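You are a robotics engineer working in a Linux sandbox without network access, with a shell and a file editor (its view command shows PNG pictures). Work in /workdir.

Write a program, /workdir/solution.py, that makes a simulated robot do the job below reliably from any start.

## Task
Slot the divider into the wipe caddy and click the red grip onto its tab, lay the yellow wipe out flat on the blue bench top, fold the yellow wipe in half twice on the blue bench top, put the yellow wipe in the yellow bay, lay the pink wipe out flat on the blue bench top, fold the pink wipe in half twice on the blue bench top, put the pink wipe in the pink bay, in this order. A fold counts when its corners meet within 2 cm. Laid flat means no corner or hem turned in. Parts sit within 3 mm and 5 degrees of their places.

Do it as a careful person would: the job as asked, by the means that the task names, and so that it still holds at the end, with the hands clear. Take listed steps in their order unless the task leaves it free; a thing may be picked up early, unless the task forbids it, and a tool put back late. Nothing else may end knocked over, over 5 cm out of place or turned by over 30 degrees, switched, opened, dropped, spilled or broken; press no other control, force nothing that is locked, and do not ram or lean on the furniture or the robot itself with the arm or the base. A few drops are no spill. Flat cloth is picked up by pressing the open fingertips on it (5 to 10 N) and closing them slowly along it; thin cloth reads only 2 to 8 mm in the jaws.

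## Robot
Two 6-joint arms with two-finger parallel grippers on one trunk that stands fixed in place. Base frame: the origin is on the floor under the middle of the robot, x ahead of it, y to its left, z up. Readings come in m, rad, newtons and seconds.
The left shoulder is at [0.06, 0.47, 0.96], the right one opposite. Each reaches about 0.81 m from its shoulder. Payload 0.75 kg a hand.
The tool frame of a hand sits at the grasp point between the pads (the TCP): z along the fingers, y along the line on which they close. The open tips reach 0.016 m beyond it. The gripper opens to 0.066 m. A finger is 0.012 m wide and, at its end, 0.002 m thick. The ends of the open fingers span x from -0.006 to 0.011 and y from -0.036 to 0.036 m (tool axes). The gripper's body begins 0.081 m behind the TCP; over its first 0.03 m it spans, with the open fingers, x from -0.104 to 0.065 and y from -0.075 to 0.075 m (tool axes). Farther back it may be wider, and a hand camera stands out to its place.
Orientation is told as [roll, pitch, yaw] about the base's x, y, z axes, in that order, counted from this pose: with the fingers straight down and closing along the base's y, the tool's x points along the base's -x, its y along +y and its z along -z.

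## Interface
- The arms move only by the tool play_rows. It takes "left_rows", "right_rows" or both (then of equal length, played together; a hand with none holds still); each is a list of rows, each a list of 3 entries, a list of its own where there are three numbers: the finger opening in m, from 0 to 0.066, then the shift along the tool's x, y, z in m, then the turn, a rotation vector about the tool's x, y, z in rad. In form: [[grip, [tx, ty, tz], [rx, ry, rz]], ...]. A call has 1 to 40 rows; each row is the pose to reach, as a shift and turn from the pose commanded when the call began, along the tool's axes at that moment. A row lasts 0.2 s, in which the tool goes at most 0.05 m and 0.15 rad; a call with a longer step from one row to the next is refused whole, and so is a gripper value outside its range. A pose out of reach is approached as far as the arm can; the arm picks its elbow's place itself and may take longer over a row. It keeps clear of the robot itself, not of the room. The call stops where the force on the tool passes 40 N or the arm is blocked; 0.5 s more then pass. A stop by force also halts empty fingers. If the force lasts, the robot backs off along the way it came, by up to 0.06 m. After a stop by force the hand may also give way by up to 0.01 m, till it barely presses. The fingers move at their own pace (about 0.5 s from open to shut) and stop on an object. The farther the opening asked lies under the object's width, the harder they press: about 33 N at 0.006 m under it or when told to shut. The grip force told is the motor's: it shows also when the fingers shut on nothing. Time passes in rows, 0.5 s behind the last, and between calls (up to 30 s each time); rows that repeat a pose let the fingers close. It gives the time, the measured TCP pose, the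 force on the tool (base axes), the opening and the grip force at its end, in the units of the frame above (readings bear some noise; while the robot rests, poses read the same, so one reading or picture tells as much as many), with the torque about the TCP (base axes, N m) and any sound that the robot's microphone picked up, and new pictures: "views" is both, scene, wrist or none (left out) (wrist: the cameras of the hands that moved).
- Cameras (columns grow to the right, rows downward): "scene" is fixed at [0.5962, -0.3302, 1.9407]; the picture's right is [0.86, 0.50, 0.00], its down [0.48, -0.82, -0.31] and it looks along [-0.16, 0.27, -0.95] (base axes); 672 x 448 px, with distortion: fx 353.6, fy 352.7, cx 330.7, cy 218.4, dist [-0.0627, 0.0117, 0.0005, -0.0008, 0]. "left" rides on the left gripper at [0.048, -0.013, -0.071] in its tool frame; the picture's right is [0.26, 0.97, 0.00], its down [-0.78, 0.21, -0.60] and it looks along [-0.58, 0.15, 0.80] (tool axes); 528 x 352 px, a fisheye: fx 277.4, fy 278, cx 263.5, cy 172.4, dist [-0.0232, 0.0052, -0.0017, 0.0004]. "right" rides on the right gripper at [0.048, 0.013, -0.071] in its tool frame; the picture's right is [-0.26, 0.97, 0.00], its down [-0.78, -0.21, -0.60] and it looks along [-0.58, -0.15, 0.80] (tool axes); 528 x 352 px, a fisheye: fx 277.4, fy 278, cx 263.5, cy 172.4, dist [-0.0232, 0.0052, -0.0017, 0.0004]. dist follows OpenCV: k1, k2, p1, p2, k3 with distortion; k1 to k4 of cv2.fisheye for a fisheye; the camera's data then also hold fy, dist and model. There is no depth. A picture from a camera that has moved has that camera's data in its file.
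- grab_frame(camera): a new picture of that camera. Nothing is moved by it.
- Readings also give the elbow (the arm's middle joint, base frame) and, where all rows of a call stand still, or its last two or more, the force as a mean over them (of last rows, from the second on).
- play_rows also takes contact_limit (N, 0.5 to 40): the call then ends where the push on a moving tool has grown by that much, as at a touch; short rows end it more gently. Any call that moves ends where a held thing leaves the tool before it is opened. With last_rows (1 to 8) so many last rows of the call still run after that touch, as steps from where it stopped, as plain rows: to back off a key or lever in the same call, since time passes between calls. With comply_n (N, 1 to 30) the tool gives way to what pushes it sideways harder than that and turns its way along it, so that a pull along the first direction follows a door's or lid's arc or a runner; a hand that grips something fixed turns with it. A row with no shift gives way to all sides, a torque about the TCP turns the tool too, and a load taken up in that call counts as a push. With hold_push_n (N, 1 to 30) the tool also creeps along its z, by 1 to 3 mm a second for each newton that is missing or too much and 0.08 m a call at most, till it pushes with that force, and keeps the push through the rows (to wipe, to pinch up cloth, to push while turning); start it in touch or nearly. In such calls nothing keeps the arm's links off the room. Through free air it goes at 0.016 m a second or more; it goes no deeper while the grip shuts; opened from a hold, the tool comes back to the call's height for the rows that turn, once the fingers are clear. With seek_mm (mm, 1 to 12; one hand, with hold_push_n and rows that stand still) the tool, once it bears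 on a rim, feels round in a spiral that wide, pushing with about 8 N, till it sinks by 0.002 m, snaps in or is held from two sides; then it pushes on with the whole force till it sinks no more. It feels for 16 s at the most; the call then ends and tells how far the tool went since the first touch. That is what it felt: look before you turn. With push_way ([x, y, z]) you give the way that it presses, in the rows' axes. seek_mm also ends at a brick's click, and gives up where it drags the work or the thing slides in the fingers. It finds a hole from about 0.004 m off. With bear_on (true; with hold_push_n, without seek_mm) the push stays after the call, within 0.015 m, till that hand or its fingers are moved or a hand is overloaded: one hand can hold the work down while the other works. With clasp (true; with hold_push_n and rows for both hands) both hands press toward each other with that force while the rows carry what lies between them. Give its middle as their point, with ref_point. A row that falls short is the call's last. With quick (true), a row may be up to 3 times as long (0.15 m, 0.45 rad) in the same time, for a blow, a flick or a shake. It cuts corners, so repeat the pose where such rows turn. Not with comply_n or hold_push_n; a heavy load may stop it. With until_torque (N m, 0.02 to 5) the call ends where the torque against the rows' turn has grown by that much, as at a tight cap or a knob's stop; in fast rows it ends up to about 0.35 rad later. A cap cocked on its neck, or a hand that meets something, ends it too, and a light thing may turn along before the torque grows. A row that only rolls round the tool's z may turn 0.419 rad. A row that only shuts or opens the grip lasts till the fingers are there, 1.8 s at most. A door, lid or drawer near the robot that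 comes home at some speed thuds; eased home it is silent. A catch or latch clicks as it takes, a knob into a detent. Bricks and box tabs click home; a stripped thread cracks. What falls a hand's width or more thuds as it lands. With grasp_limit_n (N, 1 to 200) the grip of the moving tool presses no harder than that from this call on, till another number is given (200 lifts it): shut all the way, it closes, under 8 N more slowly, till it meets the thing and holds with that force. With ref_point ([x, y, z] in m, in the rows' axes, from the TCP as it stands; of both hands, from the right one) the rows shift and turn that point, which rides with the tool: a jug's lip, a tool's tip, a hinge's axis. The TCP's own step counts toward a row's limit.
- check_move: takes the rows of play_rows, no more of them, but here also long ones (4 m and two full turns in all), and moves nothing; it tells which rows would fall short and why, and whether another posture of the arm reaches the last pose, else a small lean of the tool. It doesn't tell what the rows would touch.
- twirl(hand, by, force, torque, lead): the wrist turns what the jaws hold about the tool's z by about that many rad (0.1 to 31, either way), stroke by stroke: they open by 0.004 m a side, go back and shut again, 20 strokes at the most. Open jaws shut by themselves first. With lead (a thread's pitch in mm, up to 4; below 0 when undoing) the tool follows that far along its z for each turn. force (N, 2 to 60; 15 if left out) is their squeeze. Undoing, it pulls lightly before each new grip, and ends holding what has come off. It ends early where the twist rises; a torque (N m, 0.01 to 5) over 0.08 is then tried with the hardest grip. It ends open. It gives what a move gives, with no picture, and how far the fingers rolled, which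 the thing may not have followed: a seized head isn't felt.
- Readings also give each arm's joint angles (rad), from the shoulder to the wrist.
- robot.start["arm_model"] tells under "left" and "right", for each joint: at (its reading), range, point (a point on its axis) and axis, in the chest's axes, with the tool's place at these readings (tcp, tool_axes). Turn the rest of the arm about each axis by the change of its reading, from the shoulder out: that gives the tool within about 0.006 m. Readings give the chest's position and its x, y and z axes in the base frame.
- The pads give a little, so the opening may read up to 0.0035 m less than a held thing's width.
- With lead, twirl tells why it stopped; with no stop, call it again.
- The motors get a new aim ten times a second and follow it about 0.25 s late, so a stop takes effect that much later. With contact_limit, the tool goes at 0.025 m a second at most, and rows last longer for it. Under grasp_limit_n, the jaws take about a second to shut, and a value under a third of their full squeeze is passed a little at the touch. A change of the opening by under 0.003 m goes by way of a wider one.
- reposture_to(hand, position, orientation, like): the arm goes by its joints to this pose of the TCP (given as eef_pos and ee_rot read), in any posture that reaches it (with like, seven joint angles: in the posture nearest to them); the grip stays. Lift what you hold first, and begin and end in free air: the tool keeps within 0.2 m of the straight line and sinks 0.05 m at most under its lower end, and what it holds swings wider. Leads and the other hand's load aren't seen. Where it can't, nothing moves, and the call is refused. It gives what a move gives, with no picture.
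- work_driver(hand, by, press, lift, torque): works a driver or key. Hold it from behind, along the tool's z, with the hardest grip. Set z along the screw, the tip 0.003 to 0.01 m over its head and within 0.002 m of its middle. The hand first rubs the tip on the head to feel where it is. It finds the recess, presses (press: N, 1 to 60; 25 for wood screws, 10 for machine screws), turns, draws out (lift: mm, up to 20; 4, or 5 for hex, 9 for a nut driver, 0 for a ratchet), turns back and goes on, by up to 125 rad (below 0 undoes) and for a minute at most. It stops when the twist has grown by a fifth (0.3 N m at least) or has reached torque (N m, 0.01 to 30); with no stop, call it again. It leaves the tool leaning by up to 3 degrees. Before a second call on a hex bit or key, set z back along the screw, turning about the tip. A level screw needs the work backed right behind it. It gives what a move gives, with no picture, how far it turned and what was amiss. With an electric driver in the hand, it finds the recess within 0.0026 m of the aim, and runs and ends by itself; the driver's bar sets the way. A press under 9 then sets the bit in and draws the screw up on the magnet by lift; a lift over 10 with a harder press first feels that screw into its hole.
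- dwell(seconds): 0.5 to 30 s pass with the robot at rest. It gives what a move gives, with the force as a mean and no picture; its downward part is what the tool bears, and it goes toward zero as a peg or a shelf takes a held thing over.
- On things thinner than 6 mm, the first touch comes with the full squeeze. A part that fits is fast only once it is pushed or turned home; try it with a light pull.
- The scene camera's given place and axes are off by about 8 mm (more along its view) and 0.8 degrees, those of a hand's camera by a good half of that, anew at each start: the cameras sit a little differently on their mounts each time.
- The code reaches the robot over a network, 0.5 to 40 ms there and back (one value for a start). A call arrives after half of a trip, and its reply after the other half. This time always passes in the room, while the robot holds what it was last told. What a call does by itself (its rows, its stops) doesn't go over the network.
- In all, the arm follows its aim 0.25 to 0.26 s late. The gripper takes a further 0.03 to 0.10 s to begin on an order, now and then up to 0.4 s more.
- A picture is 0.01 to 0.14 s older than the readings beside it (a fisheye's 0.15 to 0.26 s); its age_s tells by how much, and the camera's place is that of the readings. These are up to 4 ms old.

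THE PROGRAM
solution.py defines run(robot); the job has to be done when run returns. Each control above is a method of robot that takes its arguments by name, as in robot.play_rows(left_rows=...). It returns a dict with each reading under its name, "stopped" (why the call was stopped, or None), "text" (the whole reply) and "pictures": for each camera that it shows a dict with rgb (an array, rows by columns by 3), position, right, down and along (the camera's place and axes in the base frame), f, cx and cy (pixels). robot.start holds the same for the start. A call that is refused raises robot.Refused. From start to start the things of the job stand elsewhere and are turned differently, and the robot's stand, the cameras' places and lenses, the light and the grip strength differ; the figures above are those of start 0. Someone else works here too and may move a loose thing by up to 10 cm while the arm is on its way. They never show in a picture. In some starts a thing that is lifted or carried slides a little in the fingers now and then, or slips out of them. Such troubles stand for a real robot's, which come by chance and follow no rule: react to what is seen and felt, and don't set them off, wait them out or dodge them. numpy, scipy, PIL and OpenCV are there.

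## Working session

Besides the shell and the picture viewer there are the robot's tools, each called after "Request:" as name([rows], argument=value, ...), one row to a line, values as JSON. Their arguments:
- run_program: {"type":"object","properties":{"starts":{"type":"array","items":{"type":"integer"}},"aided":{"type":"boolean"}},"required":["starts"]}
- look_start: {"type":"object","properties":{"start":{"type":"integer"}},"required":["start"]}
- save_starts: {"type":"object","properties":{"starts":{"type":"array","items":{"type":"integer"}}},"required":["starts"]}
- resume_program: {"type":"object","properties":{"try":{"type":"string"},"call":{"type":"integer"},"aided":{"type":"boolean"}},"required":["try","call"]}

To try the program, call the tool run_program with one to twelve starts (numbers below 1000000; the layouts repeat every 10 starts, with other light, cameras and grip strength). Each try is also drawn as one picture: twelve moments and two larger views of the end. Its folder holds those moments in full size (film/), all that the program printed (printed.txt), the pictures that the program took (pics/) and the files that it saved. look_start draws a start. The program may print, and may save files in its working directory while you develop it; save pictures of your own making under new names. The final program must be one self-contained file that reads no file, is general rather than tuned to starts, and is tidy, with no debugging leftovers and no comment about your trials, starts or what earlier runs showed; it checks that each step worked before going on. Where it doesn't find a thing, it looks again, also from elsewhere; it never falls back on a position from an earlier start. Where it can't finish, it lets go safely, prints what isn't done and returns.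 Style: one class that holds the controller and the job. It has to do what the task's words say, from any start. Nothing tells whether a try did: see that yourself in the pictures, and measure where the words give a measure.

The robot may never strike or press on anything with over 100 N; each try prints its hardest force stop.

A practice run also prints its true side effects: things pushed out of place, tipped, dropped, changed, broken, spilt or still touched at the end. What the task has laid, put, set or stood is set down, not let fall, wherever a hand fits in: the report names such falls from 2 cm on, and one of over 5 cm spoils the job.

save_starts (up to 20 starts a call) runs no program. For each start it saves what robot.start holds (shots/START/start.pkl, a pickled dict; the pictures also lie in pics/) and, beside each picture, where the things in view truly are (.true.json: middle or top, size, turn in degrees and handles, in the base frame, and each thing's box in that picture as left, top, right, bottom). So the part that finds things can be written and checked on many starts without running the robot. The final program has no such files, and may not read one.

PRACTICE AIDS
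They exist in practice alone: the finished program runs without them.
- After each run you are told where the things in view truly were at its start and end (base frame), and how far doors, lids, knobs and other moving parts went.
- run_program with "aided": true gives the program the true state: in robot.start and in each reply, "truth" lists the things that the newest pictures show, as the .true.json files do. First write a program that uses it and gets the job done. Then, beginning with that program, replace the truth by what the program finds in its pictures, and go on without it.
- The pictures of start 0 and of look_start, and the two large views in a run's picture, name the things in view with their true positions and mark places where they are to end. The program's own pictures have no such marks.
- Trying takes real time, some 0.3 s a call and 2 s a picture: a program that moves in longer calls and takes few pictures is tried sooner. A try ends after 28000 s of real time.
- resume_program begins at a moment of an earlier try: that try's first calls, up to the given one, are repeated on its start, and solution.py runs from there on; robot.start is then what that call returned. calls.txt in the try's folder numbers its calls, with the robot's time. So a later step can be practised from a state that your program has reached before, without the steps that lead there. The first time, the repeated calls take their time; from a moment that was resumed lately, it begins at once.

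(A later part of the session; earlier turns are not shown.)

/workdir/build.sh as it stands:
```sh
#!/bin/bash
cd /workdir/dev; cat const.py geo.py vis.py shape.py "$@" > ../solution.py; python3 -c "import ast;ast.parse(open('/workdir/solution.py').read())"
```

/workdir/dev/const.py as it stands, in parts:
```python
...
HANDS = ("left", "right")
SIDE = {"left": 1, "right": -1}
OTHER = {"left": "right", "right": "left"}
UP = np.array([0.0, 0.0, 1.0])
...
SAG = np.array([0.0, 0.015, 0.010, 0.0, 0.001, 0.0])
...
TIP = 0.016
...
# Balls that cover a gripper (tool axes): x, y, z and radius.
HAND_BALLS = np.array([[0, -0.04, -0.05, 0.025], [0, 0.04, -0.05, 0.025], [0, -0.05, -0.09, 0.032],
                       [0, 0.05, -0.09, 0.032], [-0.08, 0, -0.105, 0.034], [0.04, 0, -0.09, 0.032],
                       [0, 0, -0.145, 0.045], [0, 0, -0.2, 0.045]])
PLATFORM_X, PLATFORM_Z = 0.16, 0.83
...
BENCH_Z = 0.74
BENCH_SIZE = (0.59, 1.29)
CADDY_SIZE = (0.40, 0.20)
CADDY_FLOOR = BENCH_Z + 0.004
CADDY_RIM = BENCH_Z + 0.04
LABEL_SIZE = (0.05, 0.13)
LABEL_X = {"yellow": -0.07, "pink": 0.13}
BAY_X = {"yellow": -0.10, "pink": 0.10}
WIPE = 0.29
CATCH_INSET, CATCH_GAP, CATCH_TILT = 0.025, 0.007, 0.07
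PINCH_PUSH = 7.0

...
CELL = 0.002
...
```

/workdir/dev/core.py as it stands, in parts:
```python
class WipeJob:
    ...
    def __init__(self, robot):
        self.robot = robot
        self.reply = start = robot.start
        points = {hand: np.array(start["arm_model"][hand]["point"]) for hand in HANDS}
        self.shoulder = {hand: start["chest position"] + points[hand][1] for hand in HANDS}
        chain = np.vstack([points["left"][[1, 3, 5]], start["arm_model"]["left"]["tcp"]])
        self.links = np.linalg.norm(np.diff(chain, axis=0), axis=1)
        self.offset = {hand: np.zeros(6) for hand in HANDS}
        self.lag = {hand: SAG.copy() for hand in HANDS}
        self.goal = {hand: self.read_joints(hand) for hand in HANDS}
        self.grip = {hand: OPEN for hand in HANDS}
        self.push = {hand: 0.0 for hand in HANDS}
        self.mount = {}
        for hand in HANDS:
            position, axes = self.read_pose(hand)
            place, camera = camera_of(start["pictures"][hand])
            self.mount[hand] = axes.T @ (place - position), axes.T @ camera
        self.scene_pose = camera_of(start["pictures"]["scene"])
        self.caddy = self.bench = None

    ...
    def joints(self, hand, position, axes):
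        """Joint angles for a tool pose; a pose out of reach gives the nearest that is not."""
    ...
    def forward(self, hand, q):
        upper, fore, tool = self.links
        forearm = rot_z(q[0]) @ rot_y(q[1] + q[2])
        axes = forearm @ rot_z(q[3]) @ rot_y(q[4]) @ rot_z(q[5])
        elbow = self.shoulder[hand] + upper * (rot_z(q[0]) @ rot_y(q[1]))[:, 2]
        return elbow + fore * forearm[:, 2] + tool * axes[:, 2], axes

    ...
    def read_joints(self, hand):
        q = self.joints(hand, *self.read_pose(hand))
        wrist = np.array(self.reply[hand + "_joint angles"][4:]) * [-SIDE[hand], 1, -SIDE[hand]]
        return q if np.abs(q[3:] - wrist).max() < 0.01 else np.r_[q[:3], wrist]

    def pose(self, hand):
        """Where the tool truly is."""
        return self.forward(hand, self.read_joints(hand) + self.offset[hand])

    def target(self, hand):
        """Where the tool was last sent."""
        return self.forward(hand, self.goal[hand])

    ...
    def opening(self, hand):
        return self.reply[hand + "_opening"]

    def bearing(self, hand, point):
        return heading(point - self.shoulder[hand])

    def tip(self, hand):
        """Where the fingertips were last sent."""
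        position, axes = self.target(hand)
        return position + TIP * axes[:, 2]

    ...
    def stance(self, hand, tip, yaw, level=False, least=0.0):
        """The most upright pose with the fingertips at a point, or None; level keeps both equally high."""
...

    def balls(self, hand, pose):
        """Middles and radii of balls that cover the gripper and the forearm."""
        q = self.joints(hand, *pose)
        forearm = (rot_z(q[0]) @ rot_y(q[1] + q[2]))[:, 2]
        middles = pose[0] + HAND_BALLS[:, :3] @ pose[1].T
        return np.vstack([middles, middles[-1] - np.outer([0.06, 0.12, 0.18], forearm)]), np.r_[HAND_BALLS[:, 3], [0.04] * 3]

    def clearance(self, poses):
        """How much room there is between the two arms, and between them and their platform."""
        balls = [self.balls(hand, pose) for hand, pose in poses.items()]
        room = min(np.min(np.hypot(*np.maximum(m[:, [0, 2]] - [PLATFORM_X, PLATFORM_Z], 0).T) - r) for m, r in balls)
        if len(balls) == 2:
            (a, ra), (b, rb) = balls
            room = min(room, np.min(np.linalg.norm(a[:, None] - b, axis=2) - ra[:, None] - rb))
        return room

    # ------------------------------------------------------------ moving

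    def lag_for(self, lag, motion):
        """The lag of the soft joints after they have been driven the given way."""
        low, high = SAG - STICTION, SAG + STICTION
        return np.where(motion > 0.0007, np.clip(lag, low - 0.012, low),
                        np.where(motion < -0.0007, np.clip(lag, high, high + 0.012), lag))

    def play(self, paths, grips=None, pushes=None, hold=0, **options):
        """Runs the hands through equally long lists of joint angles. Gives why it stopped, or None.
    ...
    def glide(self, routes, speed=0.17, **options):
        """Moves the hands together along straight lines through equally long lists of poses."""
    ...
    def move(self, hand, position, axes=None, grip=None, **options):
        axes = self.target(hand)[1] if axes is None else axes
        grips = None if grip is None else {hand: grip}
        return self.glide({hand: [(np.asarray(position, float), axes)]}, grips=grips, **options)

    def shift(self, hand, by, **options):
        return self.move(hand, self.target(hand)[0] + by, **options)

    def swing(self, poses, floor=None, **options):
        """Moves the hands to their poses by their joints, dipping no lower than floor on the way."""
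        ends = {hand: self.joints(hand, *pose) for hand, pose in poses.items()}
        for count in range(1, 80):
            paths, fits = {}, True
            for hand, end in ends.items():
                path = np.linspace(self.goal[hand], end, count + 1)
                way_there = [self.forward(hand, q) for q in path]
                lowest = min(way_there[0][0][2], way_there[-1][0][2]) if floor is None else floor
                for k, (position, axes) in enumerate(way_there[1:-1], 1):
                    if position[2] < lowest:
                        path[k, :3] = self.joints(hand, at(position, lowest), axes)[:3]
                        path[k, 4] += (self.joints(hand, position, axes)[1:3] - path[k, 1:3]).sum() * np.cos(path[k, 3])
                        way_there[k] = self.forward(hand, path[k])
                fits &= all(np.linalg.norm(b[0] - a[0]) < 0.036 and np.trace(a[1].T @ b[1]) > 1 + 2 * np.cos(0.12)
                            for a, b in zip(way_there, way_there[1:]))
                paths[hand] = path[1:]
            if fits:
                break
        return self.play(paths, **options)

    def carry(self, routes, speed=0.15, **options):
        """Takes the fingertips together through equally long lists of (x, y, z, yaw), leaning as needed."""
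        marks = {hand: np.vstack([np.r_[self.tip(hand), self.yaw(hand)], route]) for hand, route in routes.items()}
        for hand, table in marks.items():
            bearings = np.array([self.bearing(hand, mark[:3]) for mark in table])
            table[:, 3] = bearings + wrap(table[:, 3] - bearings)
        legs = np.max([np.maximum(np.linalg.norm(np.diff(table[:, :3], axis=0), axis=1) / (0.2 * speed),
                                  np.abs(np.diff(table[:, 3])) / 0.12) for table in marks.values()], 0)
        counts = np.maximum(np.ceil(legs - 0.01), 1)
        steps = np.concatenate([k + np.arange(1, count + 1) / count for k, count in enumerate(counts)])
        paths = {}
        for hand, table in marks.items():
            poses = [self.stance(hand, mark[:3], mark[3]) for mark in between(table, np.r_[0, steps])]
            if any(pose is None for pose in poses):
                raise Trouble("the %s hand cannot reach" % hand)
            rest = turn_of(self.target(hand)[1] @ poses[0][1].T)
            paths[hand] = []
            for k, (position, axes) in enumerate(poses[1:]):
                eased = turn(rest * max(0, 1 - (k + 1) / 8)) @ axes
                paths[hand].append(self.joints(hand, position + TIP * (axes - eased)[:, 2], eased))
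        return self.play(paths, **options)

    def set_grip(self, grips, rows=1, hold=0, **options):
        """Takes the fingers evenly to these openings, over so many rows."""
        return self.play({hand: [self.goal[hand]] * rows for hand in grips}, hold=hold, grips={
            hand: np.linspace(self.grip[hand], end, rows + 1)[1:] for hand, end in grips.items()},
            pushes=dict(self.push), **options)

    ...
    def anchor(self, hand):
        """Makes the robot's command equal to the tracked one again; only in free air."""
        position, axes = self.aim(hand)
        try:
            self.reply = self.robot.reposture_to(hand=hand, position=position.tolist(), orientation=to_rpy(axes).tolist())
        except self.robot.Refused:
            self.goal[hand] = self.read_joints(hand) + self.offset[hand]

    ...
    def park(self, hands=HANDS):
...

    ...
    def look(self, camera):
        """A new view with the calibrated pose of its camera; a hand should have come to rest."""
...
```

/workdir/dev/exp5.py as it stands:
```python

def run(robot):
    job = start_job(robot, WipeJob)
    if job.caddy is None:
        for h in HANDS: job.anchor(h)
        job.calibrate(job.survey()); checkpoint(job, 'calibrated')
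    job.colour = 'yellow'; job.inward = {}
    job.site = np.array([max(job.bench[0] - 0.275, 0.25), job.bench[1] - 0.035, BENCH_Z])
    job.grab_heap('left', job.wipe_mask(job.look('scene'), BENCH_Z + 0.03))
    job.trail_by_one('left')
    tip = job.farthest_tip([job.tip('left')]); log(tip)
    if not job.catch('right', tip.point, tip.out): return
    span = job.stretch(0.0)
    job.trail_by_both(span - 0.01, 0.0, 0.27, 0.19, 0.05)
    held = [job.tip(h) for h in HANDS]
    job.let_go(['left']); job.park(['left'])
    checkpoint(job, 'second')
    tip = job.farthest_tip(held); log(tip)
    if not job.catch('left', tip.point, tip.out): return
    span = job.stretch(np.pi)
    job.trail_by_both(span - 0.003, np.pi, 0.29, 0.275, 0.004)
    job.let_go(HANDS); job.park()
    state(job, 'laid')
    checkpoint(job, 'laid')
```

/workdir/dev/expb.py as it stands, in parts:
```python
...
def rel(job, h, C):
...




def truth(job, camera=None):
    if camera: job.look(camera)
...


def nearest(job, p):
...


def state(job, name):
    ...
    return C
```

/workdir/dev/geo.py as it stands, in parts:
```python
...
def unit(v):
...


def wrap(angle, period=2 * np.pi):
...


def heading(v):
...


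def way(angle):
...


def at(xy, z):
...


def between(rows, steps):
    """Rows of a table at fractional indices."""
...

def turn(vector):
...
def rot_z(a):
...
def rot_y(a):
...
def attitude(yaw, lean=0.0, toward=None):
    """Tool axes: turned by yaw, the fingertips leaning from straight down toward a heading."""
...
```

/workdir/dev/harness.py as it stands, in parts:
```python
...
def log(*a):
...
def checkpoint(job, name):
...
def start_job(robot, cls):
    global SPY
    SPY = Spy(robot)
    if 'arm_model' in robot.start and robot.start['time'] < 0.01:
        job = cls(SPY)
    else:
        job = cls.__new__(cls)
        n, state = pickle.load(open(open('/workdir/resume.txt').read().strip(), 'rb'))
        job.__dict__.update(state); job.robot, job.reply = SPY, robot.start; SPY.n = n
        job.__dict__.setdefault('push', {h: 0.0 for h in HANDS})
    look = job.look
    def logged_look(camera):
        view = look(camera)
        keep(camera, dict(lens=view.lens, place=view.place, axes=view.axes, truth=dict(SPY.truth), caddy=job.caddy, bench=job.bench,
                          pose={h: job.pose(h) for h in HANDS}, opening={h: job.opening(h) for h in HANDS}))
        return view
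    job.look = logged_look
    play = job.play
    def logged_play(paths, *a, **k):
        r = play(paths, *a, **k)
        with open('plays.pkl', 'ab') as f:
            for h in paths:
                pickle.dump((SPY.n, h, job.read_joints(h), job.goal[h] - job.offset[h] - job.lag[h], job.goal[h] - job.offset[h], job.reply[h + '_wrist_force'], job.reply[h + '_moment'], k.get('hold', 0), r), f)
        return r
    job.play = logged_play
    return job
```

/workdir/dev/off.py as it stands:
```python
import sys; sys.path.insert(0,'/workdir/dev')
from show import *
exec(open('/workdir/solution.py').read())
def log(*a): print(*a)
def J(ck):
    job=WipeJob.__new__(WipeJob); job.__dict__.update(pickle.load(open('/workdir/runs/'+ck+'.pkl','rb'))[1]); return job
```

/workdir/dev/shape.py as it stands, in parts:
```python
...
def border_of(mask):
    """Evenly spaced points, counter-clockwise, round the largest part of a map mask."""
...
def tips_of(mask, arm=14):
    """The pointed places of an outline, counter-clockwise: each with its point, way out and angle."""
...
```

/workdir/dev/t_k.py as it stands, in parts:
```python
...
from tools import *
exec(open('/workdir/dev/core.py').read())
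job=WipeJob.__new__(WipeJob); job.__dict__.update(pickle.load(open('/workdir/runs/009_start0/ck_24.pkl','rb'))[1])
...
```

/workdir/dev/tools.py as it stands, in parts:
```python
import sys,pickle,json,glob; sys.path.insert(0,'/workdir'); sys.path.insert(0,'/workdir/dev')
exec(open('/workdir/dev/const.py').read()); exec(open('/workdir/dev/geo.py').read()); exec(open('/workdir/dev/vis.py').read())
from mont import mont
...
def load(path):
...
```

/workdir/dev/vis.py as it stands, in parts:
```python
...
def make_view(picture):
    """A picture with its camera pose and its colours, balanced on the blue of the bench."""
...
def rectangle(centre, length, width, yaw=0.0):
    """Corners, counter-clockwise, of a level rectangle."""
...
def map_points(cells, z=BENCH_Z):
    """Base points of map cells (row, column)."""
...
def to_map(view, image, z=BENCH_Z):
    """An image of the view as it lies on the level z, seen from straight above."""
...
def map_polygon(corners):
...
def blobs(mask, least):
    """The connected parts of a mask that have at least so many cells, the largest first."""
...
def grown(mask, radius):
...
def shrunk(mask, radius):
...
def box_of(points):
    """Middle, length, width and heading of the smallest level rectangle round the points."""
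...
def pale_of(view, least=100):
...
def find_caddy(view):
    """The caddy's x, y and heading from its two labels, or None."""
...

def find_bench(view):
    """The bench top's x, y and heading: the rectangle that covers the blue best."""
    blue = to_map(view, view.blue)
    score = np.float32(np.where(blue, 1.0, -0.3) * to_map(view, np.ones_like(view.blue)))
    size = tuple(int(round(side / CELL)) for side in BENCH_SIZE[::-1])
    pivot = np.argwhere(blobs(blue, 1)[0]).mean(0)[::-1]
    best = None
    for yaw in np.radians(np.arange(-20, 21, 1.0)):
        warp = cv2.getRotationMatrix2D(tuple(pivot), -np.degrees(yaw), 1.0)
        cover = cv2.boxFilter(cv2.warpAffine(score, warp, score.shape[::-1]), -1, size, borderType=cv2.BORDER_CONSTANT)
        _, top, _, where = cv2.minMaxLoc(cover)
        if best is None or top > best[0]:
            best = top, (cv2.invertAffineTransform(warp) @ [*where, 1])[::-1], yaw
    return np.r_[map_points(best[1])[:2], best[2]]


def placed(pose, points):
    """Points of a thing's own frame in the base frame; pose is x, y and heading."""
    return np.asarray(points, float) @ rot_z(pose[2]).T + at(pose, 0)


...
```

View /workdir/v/m.png

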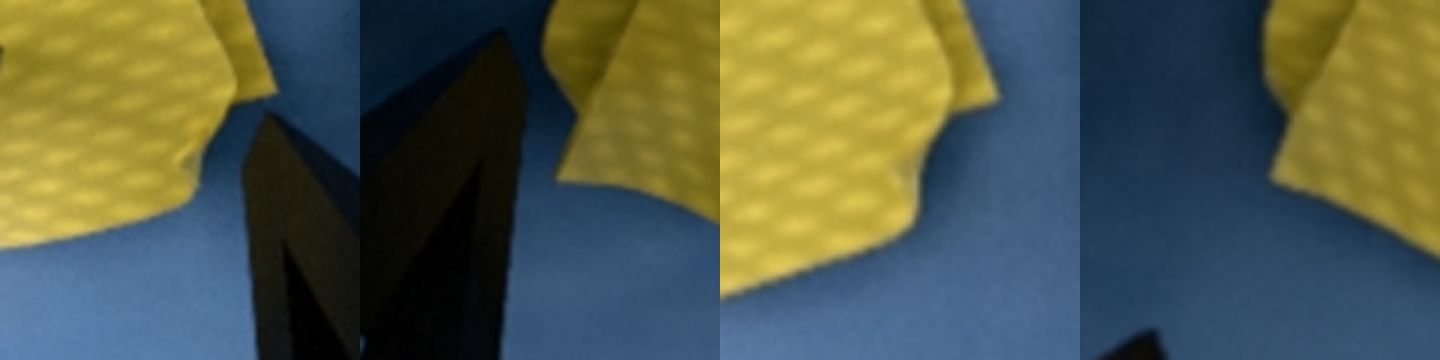

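```bash
cd /workdir; python3 - <<'E'
s=open('dev/exp6.py').read()
i=s.index('def run(robot)')
open('dev/expf.py','w').write(s[:i])
E
cat > dev/exp6.py <<'E'

def trial(job, h, k, inset, gap=0.007, tilt=None, push=7, slide=1.0, rows=5):
    tilt = 0.0022 / (inset + gap) if tilt is None else tilt
    C = truth(job, 'scene'); out = heading(C[k] - C[(k + 2) % 4]); yaw = out + SIDE[h] * np.pi / 2
    d0 = np.linalg.norm((C[k] - C[(k + 2) % 4])[:2])
    middle = at(C[k], BENCH_Z + 0.0005) + (gap - inset) / 2 * way(out)
    axes = turn(tilt * way(out + np.pi / 2)) @ job.stance(h, middle, yaw, level=True)[1]
    pos = middle - TIP * axes[:, 2]
    job.swing({h: (pos + 0.03 * UP, axes)}, grips={h: inset + gap})
    job.move(h, pos, speed=0.06)
    job.play({h: [job.goal[h]] * 2}, pushes={h: [push / 2, push]}, hold=1)
    e = 1000 * (job.pose(h)[0] - pos)
    job.look(h)
    end = pos - slide * (inset + gap) / 2 * way(out)
    job.play({h: [job.joints(h, p, axes) for p in np.linspace(pos, end, rows + 1)[1:]]}, grips={h: np.linspace(inset + gap, 0, rows + 1)[1:]}, pushes={h: push})
    job.move(h, end + 0.015 * UP + 0.012 * way(out), speed=0.06, hold=1)
    job.look(h); D = truth(job); p, R = job.pose(h); tip = p + TIP * R[:, 2]
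    msg = 'in %d gap %d tilt %.2f push %d slide %.1f | err %.1f z %.1f | open %.1f corner out %.0f up %.0f reach %.0f' % (
        1000 * inset, 1000 * gap, tilt, push, slide, e @ way(out), e[2], 1000 * job.opening(h), 1000 * (D[k] - tip) @ way(out), 1000 * (D[k] - tip)[2],
        1000 * (np.linalg.norm(tip - D[(k + 2) % 4]) - d0))
    job.move(h, end + 0.004 * UP + 0.014 * way(out), speed=0.06)
    job.set_grip({h: 0.035}, rows=3)
    job.shift(h, 0.035 * UP, hold=2)
    job.look(h); D = truth(job)
    log(h, msg, '| after: diag %.0f z %.0f' % (1000 * np.linalg.norm((D[k] - D[(k + 2) % 4])[:2]), 1000 * (D[k][2] - BENCH_Z)), 'before %.0f' % (1000 * d0))


def run(robot):
    job = start_job(robot, WipeJob)
    C = state(job, 'before')
    for h, k in (('left', 3), ('right', 0)):
        job.swing({h: (C[k] + 0.12 * UP, attitude(-SIDE[h] * 3 * np.pi / 4))})
    for h, k, inset in (('left', 3, 0.010), ('right', 0, 0.045), ('left', 3, 0.014), ('right', 0, 0.038), ('left', 3, 0.018), ('right', 0, 0.032), ('left', 3, 0.021), ('right', 0, 0.028)):
        trial(job, h, k, inset)
E
./build.sh core.py cloth.py harness.py expb.py expf.py exp6.py
```

```text
(no output)
```

Request:
resume_program(try="022_start7", call=80, aided=true)

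```text
start 7: the program ran to its end; ended at 280 s after 99 calls; force stops 0; side effects: none; picture: runs/024_start7/film.png
truly, at the start (base frame, m): divider middle [0.628, -0.429, 0.779], turned 9.0 degrees; red grip middle [0.444, -0.522, 0.751], turned 74.0 degrees; yellow wipe middle [0.341, 0.409, 0.764], its own corners [[0.316, 0.518, 0.745], [0.33, 0.421, 0.745], [0.439, 0.32, 0.774], [0.283, 0.446, 0.745]], 21% lying open; blue bench top top [0.51, 0.05, 0.74], turned -90.0 degrees; yellow bay top [0.355, -0.25, 0.744], turned -90.0 degrees; pink wipe middle [0.558, 0.413, 0.764], its own corners [[0.588, 0.489, 0.741], [0.534, 0.406, 0.741], [0.537, 0.286, 0.741], [0.667, 0.435, 0.759]], 24% lying open; pink bay top [0.555, -0.25, 0.744], turned -90.0 degrees; white wash tray middle [0.35, 0.426, 0.752], turned -85.0 degrees; black wash tray middle [0.67, 0.303, 0.752], turned -83.0 degrees
truly, at the end (base frame, m): divider middle [0.628, -0.429, 0.779], turned 9.0 degrees; red grip middle [0.444, -0.522, 0.751], turned 74.0 degrees; yellow wipe middle [0.424, 0.016, 0.741], its own corners [[0.28, -0.127, 0.741], [0.565, -0.125, 0.741], [0.573, 0.155, 0.746], [0.283, 0.158, 0.755]], 100% lying open; blue bench top top [0.51, 0.05, 0.74], turned -90.0 degrees; yellow bay top [0.357, -0.252, 0.744], turned -91.0 degrees; pink wipe middle [0.558, 0.413, 0.764], its own corners [[0.588, 0.489, 0.741], [0.534, 0.406, 0.741], [0.537, 0.286, 0.741], [0.667, 0.435, 0.759]], 24% lying open; pink bay top [0.557, -0.255, 0.744], turned -91.0 degrees; wipe caddy middle [0.457, -0.254, 0.76], turned -91.0 degrees; white wash tray middle [0.35, 0.426, 0.752], turned -85.0 degrees; black wash tray middle [0.67, 0.303, 0.752], turned -83.0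 degrees
```

```bash
cd /workdir; cat runs/024_start7/log.txt; C=180,350,60,210 T=yellow python3 dev/multi.py 6 1.4 right,left 30 024_start7
```

```text
[81 181s 1r] STATE before [[0.311, -0.122, 0.741], [0.598, -0.121, 0.741], [0.607, 0.153, 0.744], [0.318, 0.167, 0.744]] open 0.98 top 0.75 sides [0.289 0.287 0.274 0.289]
[95 201s 32r] left in 10 gap 7 tilt 0.13 push 7 slide 1.0 | err -0.2 z 0.1 | open 1.0 corner out -2 up 7 reach 2 | after: diag 406 z 7 before 402
[107 211s 54r] right in 45 gap 7 tilt 0.04 push 7 slide 1.0 | err -0.9 z 1.6 | open 2.6 corner out -2 up 7 reach -35 | after: diag 403 z 1 before 407
[119 220s 79r] left in 14 gap 7 tilt 0.10 push 7 slide 1.0 | err -0.2 z 0.1 | open 1.9 corner out -2 up 10 reach -10 | after: diag 404 z 9 before 404
[131 235s 113r] right in 38 gap 7 tilt 0.05 push 7 slide 1.0 | err 0.5 z 1.4 | open 2.0 corner out -1 up 22 reach -33 | after: diag 404 z 1 before 404
[143 245s 133r] left in 18 gap 7 tilt 0.09 push 7 slide 1.0 | err -0.2 z 0.2 | open 1.9 corner out -2 up 17 reach -10 | after: diag 404 z 13 before 402
[155 256s 157r] right in 32 gap 7 tilt 0.06 push 7 slide 1.0 | err -1.0 z 1.6 | open 2.2 corner out -3 up -0 reach -26 | after: diag 396 z 1 before 406
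[167 266s 179r] left in 21 gap 7 tilt 0.08 push 7 slide 1.0 | err -0.6 z 0.2 | open 1.9 corner out -2 up 20 reach -13 | after: diag 400 z 15 before 400
[179 280s 214r] right in 28 gap 7 tilt 0.06 push 7 slide 1.0 | err -0.2 z 1.6 | open 2.0 corner out -2 up 7 reach -24 | after: diag 407 z 1 before 400
```

View /workdir/v/m.png

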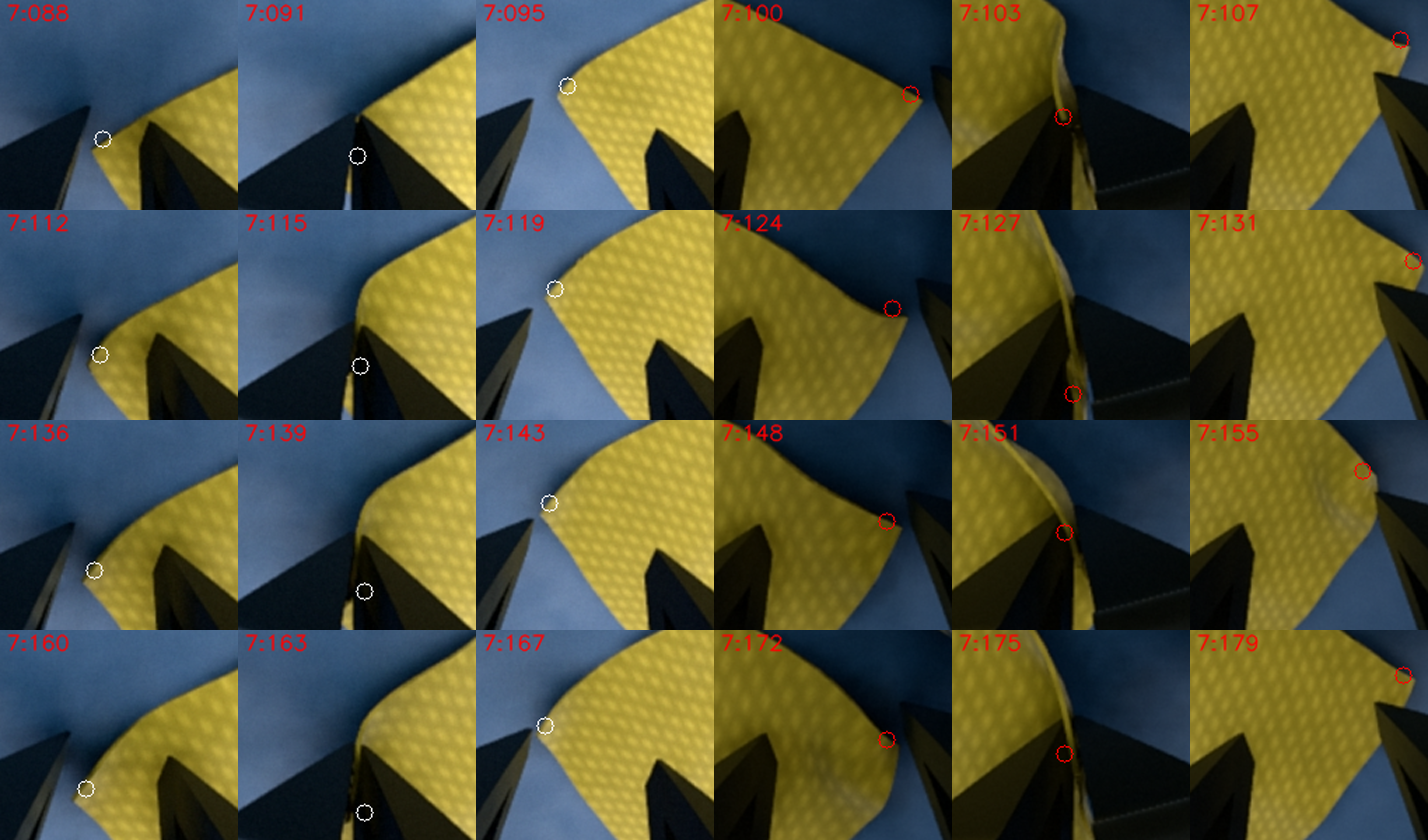

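```bash
cd /workdir; python3 - <<'E'
p='dev/vis.py'; s=open(p).read()
old=s[s.index('def find_bench(view):'):s.index('def placed(')]
new='''def best_rectangle(score, size, yaws, pivot):
    """The x, y and heading of the rectangle of that size with the best mean score on the map, and that mean."""
    cells = tuple(int(round(side / CELL)) for side in size[::-1])
    best = None
    for yaw in yaws:
        warp = cv2.getRotationMatrix2D(tuple(pivot[::-1]), -np.degrees(yaw), 1.0)
        turned = cv2.warpAffine(np.float32(score), warp, score.shape[::-1])
        _, top, _, where = cv2.minMaxLoc(cv2.boxFilter(turned, -1, cells, borderType=cv2.BORDER_CONSTANT))
        if best is None or top > best[1]:
            best = np.r_[map_points((cv2.invertAffineTransform(warp) @ [*where, 1])[::-1])[:2], yaw], top
    return best


def find_bench(view):
    """The bench top's x, y and heading: the rectangle that covers the blue best."""
    blue = to_map(view, view.blue)
    score = np.where(blue, 1.0, -0.3) * to_map(view, np.ones_like(view.blue))
    return best_rectangle(score, BENCH_SIZE, np.radians(np.arange(-20, 21)), np.argwhere(blobs(blue, 1)[0]).mean(0))[0]


def find_trays(view, bench, caddy):
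    """The x, y and heading of each wash tray that is in view, by its shade."""
    z = (BENCH_Z + TRAY_RIM) / 2
    free = map_polygon(outline_of(bench, BENCH_SIZE)) & ~map_polygon(outline_of(caddy, np.add(CADDY_SIZE, 0.04)))
    blue = to_map(view, view.blue, z) | ~free
    cloth = to_map(view, view.yellow | view.pink, z)
    trays = {}
    for shade, mask in (("white", pale_of(view)), ("black", view.light < 0.5 * np.median(view.light[view.blue]))):
        mask = grown(shrunk(to_map(view, mask, z) & free & ~grown(cloth, 2), 2), 2)
        found = blobs(mask, 800)
        if found:
            score = np.where(mask, 1.0, -1.0 * (blue & ~cloth))
            pose, cover = best_rectangle(score, np.add(TRAY_SIZE, 0.006), np.radians(np.arange(-90, 90, 2)),
                                         np.argwhere(found[0]).mean(0))
            if cover > 0.15:
                trays[shade] = pose
    return trays


def outline_of(pose, size):
    return rectangle(at(pose, BENCH_Z), size[0], size[1], pose[2])


'''
s=s.replace(old,new); open(p,'w').write(s)
p='dev/const.py'; s=open(p).read()
s=s.replace("WIPE = 0.29\n","TRAY_SIZE = (0.24, 0.19)\nTRAY_RIM = BENCH_Z + 0.025\nWIPE = 0.29\n"); open(p,'w').write(s)
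E
./build.sh core.py; cat > /tmp/a.py <<'E'
exec(open('/workdir/dev/off.py').read())
import time
ims=[]
for s in range(40):
    st=pickle.load(open('shots/%d/start.pkl'%s,'rb')); v=make_view(st['pictures']['scene'])
    T={x['name']:x for k in range(s%10,40,10) for f in glob.glob('shots/%d/pics/*.true.json'%k) for x in json.load(open(f))}
    c=find_caddy(v)
    if c is None: print(s,'no caddy'); continue
    b=find_bench(v); t0=time.time(); tr=find_trays(v,b,c); off=b[:2]-T['blue bench top']['top'][:2]
    print(s,{k:((1000*(p[:2]-off-T[k+' wash tray']['centre'][:2])).round(0).tolist(),round(np.degrees(wrap(p[2]-b[2]-np.radians(T[k+' wash tray']['yaw']),np.pi)))) for k,p in tr.items()},round(time.time()-t0,2))
E
python3 /tmp/a.py
```

```text
Traceback (most recent call last):
  File "/tmp/a.py", line 6, in <module>
    T={x['name']:x for k in range(s%10,40,10) for f in glob.glob('shots/%d/pics/*.true.json'%k) for x in json.load(open(f))}
       ~^^^^^^^^
TypeError: string indices must be integers, not 'str'
```

```bash
cd /workdir; sed -i "s/for x in json.load(open(f))}/for x in json.load(open(f))['things']}/" /tmp/a.py; python3 /tmp/a.py
```

```text
0 {'white': ([-2.0, 0.0], 1), 'black': ([4.0, -0.0], 0)} 0.27
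1 {'white': ([1.0, 16.0], 2), 'black': ([3.0, 10.0], 1)} 0.27
2 {'white': ([-4.0, 1.0], 0), 'black': ([4.0, 1.0], 0)} 0.28
3 {'white': ([-6.0, -3.0], 1), 'black': ([0.0, 5.0], 0)} 0.28
4 no caddy
5 {'white': ([-6.0, -1.0], 1), 'black': ([2.0, 3.0], -1)} 0.34
6 {'white': ([-6.0, -1.0], 2), 'black': ([2.0, -6.0], 1)} 0.31
7 {'white': ([-8.0, 15.0], -1), 'black': ([1.0, 13.0], -1)} 0.35
8 {'white': ([-7.0, 6.0], 0), 'black': ([-3.0, 4.0], 0)} 0.29
9 {'white': ([0.0, 5.0], 1), 'black': ([3.0, 6.0], 1)} 0.35
10 {'white': ([-11.0, 2.0], 0), 'black': ([-5.0, 1.0], -1)} 0.38
11 {'white': ([1.0, 2.0], -1), 'black': ([-1.0, 1.0], 0)} 0.43
12 {'white': ([-1.0, -0.0], 0), 'black': ([-94.0, 347.0], -64)} 0.48
13 {'white': ([-11.0, 9.0], 1), 'black': ([-3.0, 9.0], 0)} 0.48
14 {'white': ([-18.0, 20.0], 1), 'black': ([-6.0, 18.0], 1)} 0.39
15 {'white': ([-12.0, 10.0], 0), 'black': ([-3.0, 15.0], 0)} 0.44
16 {'white': ([-0.0, -7.0], 0), 'black': ([1.0, 3.0], 1)} 0.49
17 {'white': ([-6.0, -0.0], -1), 'black': ([-3.0, 3.0], -1)} 0.42
18 {'white': ([-13.0, 3.0], 0), 'black': ([-8.0, -6.0], 2)} 0.53
19 {'white': ([3.0, -2.0], 0), 'black': ([-1.0, 6.0], 0)} 0.5
20 {'white': ([-6.0, -4.0], 0), 'black': ([-1.0, -1.0], 1)} 0.43
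21 {'white': ([-6.0, 4.0], 1), 'black': ([-4.0, 7.0], 0)} 0.41
22 {'white': ([-14.0, 13.0], 0), 'black': ([-9.0, 9.0], 0)} 0.32
23 {'white': ([0.0, 2.0], -1), 'black': ([6.0, 4.0], 0)} 0.35
24 no caddy
25 {'white': ([-2.0, -6.0], 0), 'black': ([3.0, 2.0], 0)} 0.38
26 {'white': ([-3.0, 11.0], -1), 'black': ([3.0, 12.0], 0)} 0.42
27 {'white': ([1.0, -0.0], -1), 'black': ([6.0, -1.0], -1)} 0.44
28 {'white': ([-0.0, 0.0], 0), 'black': ([2.0, -0.0], 0)} 0.44
29 {'white': ([1.0, -5.0], 1), 'black': ([1.0, -2.0], 1)} 0.37
30 {'white': ([-3.0, 3.0], 0), 'black': ([0.0, 9.0], -7)} 0.36
31 no caddy
32 {'white': ([1.0, 4.0], 0), 'black': ([-1.0, 2.0], 0)} 0.38
33 {'white': ([-1.0, 7.0], -1), 'black': ([4.0, 4.0], 0)} 0.41
34 {'white': ([-9.0, 7.0], 0), 'black': ([-274.0, 67.0], -10)} 0.38
35 {'white': ([-3.0, -5.0], 1), 'black': ([-1.0, -3.0], 1)} 0.44
36 {'white': ([2.0, 20.0], 1), 'black': ([3.0, 9.0], 2)} 0.37
37 {'white': ([0.0, 16.0], 0), 'black': ([4.0, 9.0], 0)} 0.41
38 {'white': ([-4.0, 8.0], 1), 'black': ([1.0, -3.0], 1)} 0.37
39 {'white': ([-0.0, 12.0], 1), 'black': ([1.0, 4.0], -1)} 0.44
```

```bash
cd /workdir; python3 - <<'E'
p='dev/core.py'; s=open(p).read()
old=s[s.index("    def swing("):s.index("    def carry(")]
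new='''    def swing(self, poses, floor=None, **options):
        """Moves the hands to their poses by their joints; between its ends the way stays above floor."""
        def raised(hand, q, lowest):
            position, axes = self.forward(hand, q)
            arm = self.joints(hand, at(position, max(position[2], lowest)), axes)[:3]
            return np.r_[arm, q[3], q[4] + (q[1:3] - arm[1:3]).sum() * np.cos(q[3]), q[5]]

        ends = {hand: (self.goal[hand], self.joints(hand, *pose)) for hand, pose in poses.items()}
        count = int(max(np.abs((b - a) / [0.06, 0.08, 0.08, 0.12, 0.12, 0.12]).max() for a, b in ends.values())) + 1
        paths = {}
        for hand, (a, b) in ends.items():
            lowest = min(self.target(hand)[0][2], poses[hand][0][2]) if floor is None else floor
            paths[hand] = [raised(hand, q, lowest) for q in np.linspace(a, b, count + 1)] + [b]
        return self.play(paths, **options)

'''
s=s.replace(old,new)
old=s[s.index("    def balls("):s.index("    # ------------------------------------------------------------ moving")]
new='''    def balls(self, hand, pose):
        """Middles and radii of balls that cover the gripper and the forearm."""
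        q = self.joints(hand, *pose)
        forearm = (rot_z(q[0]) @ rot_y(q[1] + q[2]))[:, 2]
        middles = pose[0] + HAND_BALLS[:, :3] @ pose[1].T
        return np.vstack([middles, middles[-1] - np.outer([0.06, 0.12, 0.18], forearm)]), np.r_[HAND_BALLS[:, 3], [0.04] * 3]

    def boxes(self):
        """What stands in the hands' way: x, y and heading, size and top of each."""
        return [(np.array([PLATFORM_X - 1, 0, 0]), (2, 2), PLATFORM_Z), (self.caddy, CADDY_SIZE, CADDY_RIM),
                (self.caddy, (GRIP_SIZE[1], GRIP_SIZE[0]), GRIP_TOP)] + [(pose, TRAY_SIZE, TRAY_RIM) for pose in self.trays.values()]

    def clearance(self, poses):
        """How much room there is between the two arms, and between them and the things round them."""
        balls = [self.balls(hand, pose) for hand, pose in poses.items()]
        middles, radii = map(np.concatenate, zip(*balls))
        room = min(np.min(np.hypot(outside(pose, size, middles), np.maximum(middles[:, 2] - top, 0)) - radii)
                   for pose, size, top in self.boxes())
        if len(balls) == 2:
            (a, ra), (b, rb) = balls
            room = min(room, np.min(np.linalg.norm(a[:, None] - b, axis=2) - ra[:, None] - rb))
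        return room

'''
s=s.replace(old,new)
s=s.replace("def carry(self, routes, speed=0.15, **options):","def carry(self, routes, speed=0.15, lean=0.0, **options):")
s=s.replace("poses = [self.stance(hand, mark[:3], mark[3]) for mark in between(table, np.r_[0, steps])]","poses = [self.stance(hand, mark[:3], mark[3], least=lean) for mark in between(table, np.r_[0, steps])]")
s=s.replace("eased = turn(rest * max(0, 1 - (k + 1) / 8)) @ axes","eased = turn(rest * max(0, 1 - (k + 1) / 10)) @ axes")
s=s.replace("self.caddy = self.bench = None","self.caddy = self.bench = self.site = self.colour = None\n        self.trays = {}")
open(p,'w').write(s)
p='dev/const.py'; s=open(p).read()
s=s.replace('''HAND_BALLS = np.array([[0, -0.04, -0.05, 0.025], [0, 0.04, -0.05, 0.025], [0, -0.05, -0.09, 0.032],
                       [0, 0.05, -0.09, 0.032], [-0.08, 0, -0.105, 0.034], [0.04, 0, -0.09, 0.032],
                       [0, 0, -0.145, 0.045], [0, 0, -0.2, 0.045]])''','''HAND_BALLS = np.array([[0.002, -0.01, 0.0, 0.011], [0.002, 0.01, 0.0, 0.011], [0, -0.015, -0.024, 0.018],
                       [0, 0.015, -0.024, 0.018], [0, -0.03, -0.055, 0.025], [0, 0.03, -0.055, 0.025],
                       [0, -0.05, -0.09, 0.032], [0, 0.05, -0.09, 0.032], [-0.08, 0, -0.105, 0.034],
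                       [0.042, 0, -0.085, 0.034], [0, 0, -0.145, 0.045], [0, 0, -0.2, 0.045]])''')
s=s.replace("TRAY_SIZE =","GRIP_SIZE = (0.05, 0.018, 0.022)\nGRIP_TOP = BENCH_Z + 0.08\nTRAY_SIZE =")
s=s.replace("CATCH_INSET, CATCH_GAP, CATCH_TILT = 0.025, 0.007, 0.07\n","WIPE_THICKNESS = 0.0022\nPINCH_GAP = 0.007\n")
open(p,'w').write(s)
p='dev/vis.py'; s=open(p).read()
s=s.replace('''def outline_of(''','''def outside(pose, size, points):
    """How far points lie outside the outline of a thing."""
    own = (np.asarray(points, float) - at(pose, 0)) @ rot_z(pose[2])
    return np.linalg.norm(np.maximum(np.abs(own[..., :2]) - np.divide(size, 2), 0), axis=-1)


def outline_of(''')
open(p,'w').write(s)
p='dev/harness.py'; s=open(p).read()
s=s.replace('''        n, state = pickle.load(open(open('/workdir/resume.txt').read().strip(), 'rb'))
        job.__dict__.update(state); job.robot, job.reply = SPY, robot.start; SPY.n = n
        job.__dict__.setdefault('push', {h: 0.0 for h in HANDS})
''','''        words = open('/workdir/resume.txt').read().split()
        n, state = pickle.load(open(words[0], 'rb'))
        job.__dict__.update(state); job.robot, job.reply = SPY, robot.start; SPY.n = n
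        job.__dict__.setdefault('trays', {})
        if len(words) > 1:
            SPY.n = int(words[1])
            for h in HANDS:
                job.goal[h], job.lag[h], job.push[h] = job.read_joints(h) + job.offset[h], SAG.copy(), 0.0
                job.grip[h] = job.opening(h) if job.opening(h) > 0.009 else 0.0
                job.anchor(h)
''')
open(p,'w').write(s)
E
cat >> dev/shape.py <<'E'


def quad_of(mask):
    """The four-sided figure that fits an outline best, or None.

    Its corners run counter-clockwise from the near right one. gaps tells how far the outline
    stays from each corner, and bends how far it strays from the side that begins there."""
    border = border_of(mask)
    middle, length, width, yaw = box_of(border)
    corners = rectangle(middle, length, width, yaw)
    corners = np.roll(corners, -np.argmin(corners[:, 0] + corners[:, 1]), 0)
    for _ in range(3):
        sides = np.roll(corners, -1, 0) - corners
        lengths = np.linalg.norm(sides, axis=1)
        along = np.einsum("nkc,kc->nk", border[:, None] - corners, sides) / lengths
        off = np.abs(np.cross(border[:, None] - corners, sides)[..., 2]) / lengths
        owned = (np.argmin(off, 1)[:, None] == np.arange(4)) & (along > 0.028) & (along < lengths - 0.028)
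        if owned.sum(0).min() < 15:
            return None
        lines = [cv2.fitLine(np.float32(border[own, :2]), cv2.DIST_L1, 0, 1e-4, 1e-3)[:, 0] for own in owned.T]
        lines = np.array([[dy, -dx, dx * y - dy * x] for dx, dy, x, y in lines], float)
        meets = np.cross(np.roll(lines, 1, 0), lines)
        if np.abs(meets[:, 2]).min() < 0.5:
            return None
        corners = np.c_[meets[:, :2] / meets[:, 2:], border[:4, 2]]
    return SimpleNamespace(corners=corners, sides=np.linalg.norm(np.roll(corners, -1, 0) - corners, axis=1),
                           gaps=np.linalg.norm(border[:, None] - corners, axis=2).min(0), bends=np.where(owned, off, 0).max(0),
                           outs=[heading(unit(corners[k] - corners[k - 1]) + unit(corners[k] - corners[k - 3])) for k in range(4)])
E
cat > dev/cloth.py <<'E'

    # ------------------------------------------------------------ holding a wipe

    def wipe_mask(self, view, z=BENCH_Z + WIPE_THICKNESS):
        """Where the wipe covers the level map, or None."""
        label = placed(self.caddy, rectangle([LABEL_X[self.colour], 0, 0], *np.add(LABEL_SIZE, 0.03)))
        mask = to_map(view, getattr(view, self.colour), z) & ~map_polygon(label)
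        found = blobs(shrunk(grown(mask & map_polygon(outline_of(self.bench, np.add(BENCH_SIZE, 0.1))), 1), 1), 800)
        return ndimage.binary_fill_holes(found[0]) if found else None

    def holds(self, hand):
        return self.grip[hand] == 0 and self.opening(hand) > 0.0005

    def sight(self, hand, point, out, edge=False, layers=1):
        """Where a hand's camera sees the corner, or the edge, of the wipe that is expected at a point; or None."""
        view = self.look(hand)
        points = map_points(np.argwhere(to_map(view, getattr(view, self.colour), BENCH_Z + layers * WIPE_THICKNESS)))
        ahead, aside = ((points - point) @ rot_z(out))[:, :2].T
        near = (np.abs(ahead) < 0.024) & (np.abs(aside) < (0.008 if edge else 0.02))
        if near.sum() < 12 or ahead[near].max() > 0.02:
            log('not sighted', hand, near.sum())
            return None
        front = near & (ahead > ahead[near].max() - 0.003)
        seen = point + rot_z(out) @ [ahead[front].mean() + 0.002, 0 if edge else aside[front].mean(), 0]
        log('sight', hand, (1000 * (seen - point)[:2]).round(0), 'truth', nearest(self, seen))
        return seen

    def pinch_pose(self, hand, point, out, inset, layers, yaws):
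        """The pose with one fingertip on the wipe, inset from a point of its border, and one on the bench; or None."""
        middle = at(point, BENCH_Z + (layers - 0.6) * WIPE_THICKNESS / 2) + (PINCH_GAP - inset) / 2 * way(out)
        tilt = turn(layers * WIPE_THICKNESS / (inset + PINCH_GAP) * way(out + np.pi / 2))
        options = []
        for yaw in yaws:
            pose = self.stance(hand, middle, yaw, level=True)
            if pose is not None:
                pose = middle - TIP * (tilt @ pose[1])[:, 2], tilt @ pose[1]
                room = min(self.clearance({hand: (pose[0] + lift * UP, pose[1]), OTHER[hand]: self.target(OTHER[hand])})
                           for lift in (0, 0.05))
                log('room', hand, round(yaw, 2), round(room, 4))
                if room > -0.002:
                    options.append((abs(wrap(yaw - self.bearing(hand, middle))) + 60 * max(0.02 - room, 0), pose))
        return min(options, key=lambda option: option[0])[1] if options else None

    def pinch(self, hand, point, out, inset=0.013, layers=1, edge=False, yaw=None):
        """Presses the open fingertips down across the wipe's border, closes them slowly and lifts a little."""
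        yaws = (out + np.pi / 2, out - np.pi / 2) if yaw is None else (yaw,)
        pose = self.pinch_pose(hand, point, out, inset, layers, yaws)
        if pose is None:
            return False
        self.swing({hand: (pose[0] + 0.05 * UP, pose[1])}, grips={hand: 0.05}, floor=GRIP_TOP + 0.04)
        self.anchor(hand)
        point = self.sight(hand, point, out, edge, layers)
        pose = None if point is None else self.pinch_pose(hand, point, out, inset, layers, [self.yaw(hand)])
        if pose is None:
            return False
        (position, axes), width = pose, inset + PINCH_GAP
        self.glide({hand: [(position + 0.04 * UP, axes), pose]}, grips={hand: width}, speed=0.06)
        self.play({hand: [self.goal[hand]] * 2}, pushes={hand: [PINCH_PUSH / 2, PINCH_PUSH]}, hold=1)
        log('down', (1000 * (self.pose(hand)[0] - position)).round(1))
        steps = np.linspace(0, 1, 6)[1:]
        self.play({hand: [self.joints(hand, position - t * width / 2 * way(out), axes) for t in steps]},
                  grips={hand: width * (1 - steps)}, pushes={hand: PINCH_PUSH})
        self.shift(hand, 0.015 * UP - 0.003 * way(out), speed=0.06)
        log('pinched', self.opening(hand)); self.look(hand); log(nearest(self, self.tip(hand)), self.tip(hand))
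        return self.holds(hand)

    def let_go(self, outs, stroke=0.024):
        """Opens the fingers a little, strokes what they held flat toward these headings and lifts the hands."""
        self.set_grip({hand: self.opening(hand) + 0.011 for hand in outs})
        poses = {hand: self.target(hand) for hand in outs}
        self.glide({hand: [(position + stroke * way(outs[hand]), axes)] for hand, (position, axes) in poses.items()}, speed=0.04)
        self.carry({hand: [np.r_[self.tip(hand) + 0.07 * UP, self.yaw(hand)]] for hand in outs})

    # ------------------------------------------------------------ folding

    def turn_over(self, goals, layers, height, edge=False):
        """Carries what the hands hold in an arc onto points of the wipe's border, given with their ways out and yaws."""
        def resting(hand, point):
            return at(point, BENCH_Z + 0.004 + 2 * layers * WIPE_THICKNESS) - PINCH_DEPTH * way(goals[hand][1])

        routes = {}
        for hand, (point, out, yaw) in goals.items():
            start, end = np.r_[self.tip(hand), self.yaw(hand)], np.r_[resting(hand, point), yaw]
            end[3] = start[3] + wrap(yaw - start[3])
            routes[hand] = [start + (end - start) * (t / 2 + (1 - np.cos(np.pi * t)) / 4) + [0, 0, height * np.sin(np.pi * t), 0]
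                            for t in np.linspace(0, 0.84, 8)[1:]]
            routes[hand][-1][3] = end[3]
        self.carry(routes, speed=0.1, hold=2)
        if not all(self.holds(hand) for hand in goals):
            return False
        for hand, (point, out, yaw) in goals.items():
            seen = self.sight(hand, point, out, edge, layers)
            end = np.r_[resting(hand, point if seen is None else seen), yaw]
            routes[hand] = [end + [0, 0, 0.018, 0], end]
        self.carry(routes, speed=0.06, hold=1)
        held = all(self.holds(hand) for hand in goals)
        for hand in goals: self.look(hand)
        self.let_go({hand: out for hand, (_, out, _) in goals.items()})
        for hand in goals: self.anchor(hand); self.look(hand)
        return held

    def fold_first(self, square):
        """Both hands lay the far corners on the near ones."""
        ends = {"left": (2, 3), "right": (1, 0)}
        for hand, (far, _) in ends.items():
            if not self.pinch(hand, square.corners[far], square.outs[far], yaw=square.outs[far] - SIDE[hand] * np.pi / 2):
                return False
        return self.turn_over({hand: (square.corners[near], square.outs[near], square.outs[near] + SIDE[hand] * np.pi / 2)
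                               for hand, (_, near) in ends.items()}, 1, 0.10)

    def fold_second(self, strip):
        """The left hand lays the left end on the right one."""
        a, b = strip.corners[[3, 2]]
        if not self.pinch("left", (a + b) / 2, heading(b - a) + np.pi / 2, 0.016, 2, True, heading(b - a)):
            return False
        shift = np.clip(0.0 - strip.corners[0, 1], 0.04, 0.10)
        self.carry({"left": [np.r_[self.tip("left") + [0, shift, 0.02], self.yaw("left")]]}, speed=0.08)
        mask = self.wipe_mask(self.look("scene"))
        a, b = [max(tips_of(mask), key=lambda tip: tip.point @ way(out)).point for out in strip.outs[:2]]
        log('ends', a, b, truth(self))
        return self.turn_over({"left": ((a + b) / 2, heading(b - a) - np.pi / 2, heading(b - a))}, 2, 0.09, True)

    def stow(self, pack):
        """The right hand takes the folded wipe by its open end and lays it in its bay."""
        a, b = pack.corners[:2]
        if not self.pinch("right", (a + b) / 2, heading(b - a) - np.pi / 2, 0.028, 4, True, heading(b - a)):
            return False
        yaw, length = self.caddy[2], pack.sides[[1, 3]].mean() - 0.02
        self.carry({"right": [np.r_[self.tip("right") + [0, 0.06, 0.09], self.yaw("right")],
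                              np.r_[self.tip("right") + [0, 0.06, length + 0.07], yaw]]})
        self.look('right'); log('hang', rel(self, 'right', truth(self, 'scene')), self.opening('right'))
        run = [(0.07, length + 0.075), (0.07, length + 0.015), (0.03, length - 0.012), (-0.02, 0.07), (-0.048, 0.03), (-0.05, 0.012)]
        route = [np.r_[placed(self.caddy, [BAY_X[self.colour], y, CADDY_FLOOR + z]), yaw] for y, z in run]
        self.carry({"right": route[:1]}, hold=3)
        self.carry({"right": route[1:]}, speed=0.07, hold=1)
        held = self.holds("right"); self.look('right')
        self.let_go({"right": yaw - np.pi / 2}, 0.01)
        return held
E
sed -i 's/^PINCH_GAP = 0.007/PINCH_GAP, PINCH_DEPTH = 0.007, 0.012/' dev/const.py
cat >> dev/expb.py <<'E'


def shape(job, name):
    job.park(); C = state(job, name)
    q = quad_of(job.wipe_mask(job.look('scene')))
    log('QUAD', None if q is None else (q.corners[:, :2].round(3).tolist(), 'sides', (1000 * q.sides).round(0), 'gaps', (1000 * q.gaps).round(0), 'bends', (1000 * q.bends).round(0)))
    checkpoint(job, name)
    return q
E
cat > dev/exp6.py <<'E'


def run(robot):
    job = start_job(robot, WipeJob)
    job.colour = 'yellow'; job.caddy = job.caddy + [0.002, -0.004, -0.015]
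    job.park(); job.trays = find_trays(job.look('scene'), job.bench, job.caddy); log(job.trays)
    q = shape(job, 'flat')
    if not job.fold_first(q): return
    q = shape(job, 'strip')
    if not job.fold_second(q): return
    q = shape(job, 'pack')
    job.stow(q); job.park(); state(job, 'stowed')
E
./build.sh core.py cloth.py harness.py expb.py exp6.py; echo /workdir/runs/022_start7/ck_80.pkl 179 > resume.txt
```

```text
(no output)
```

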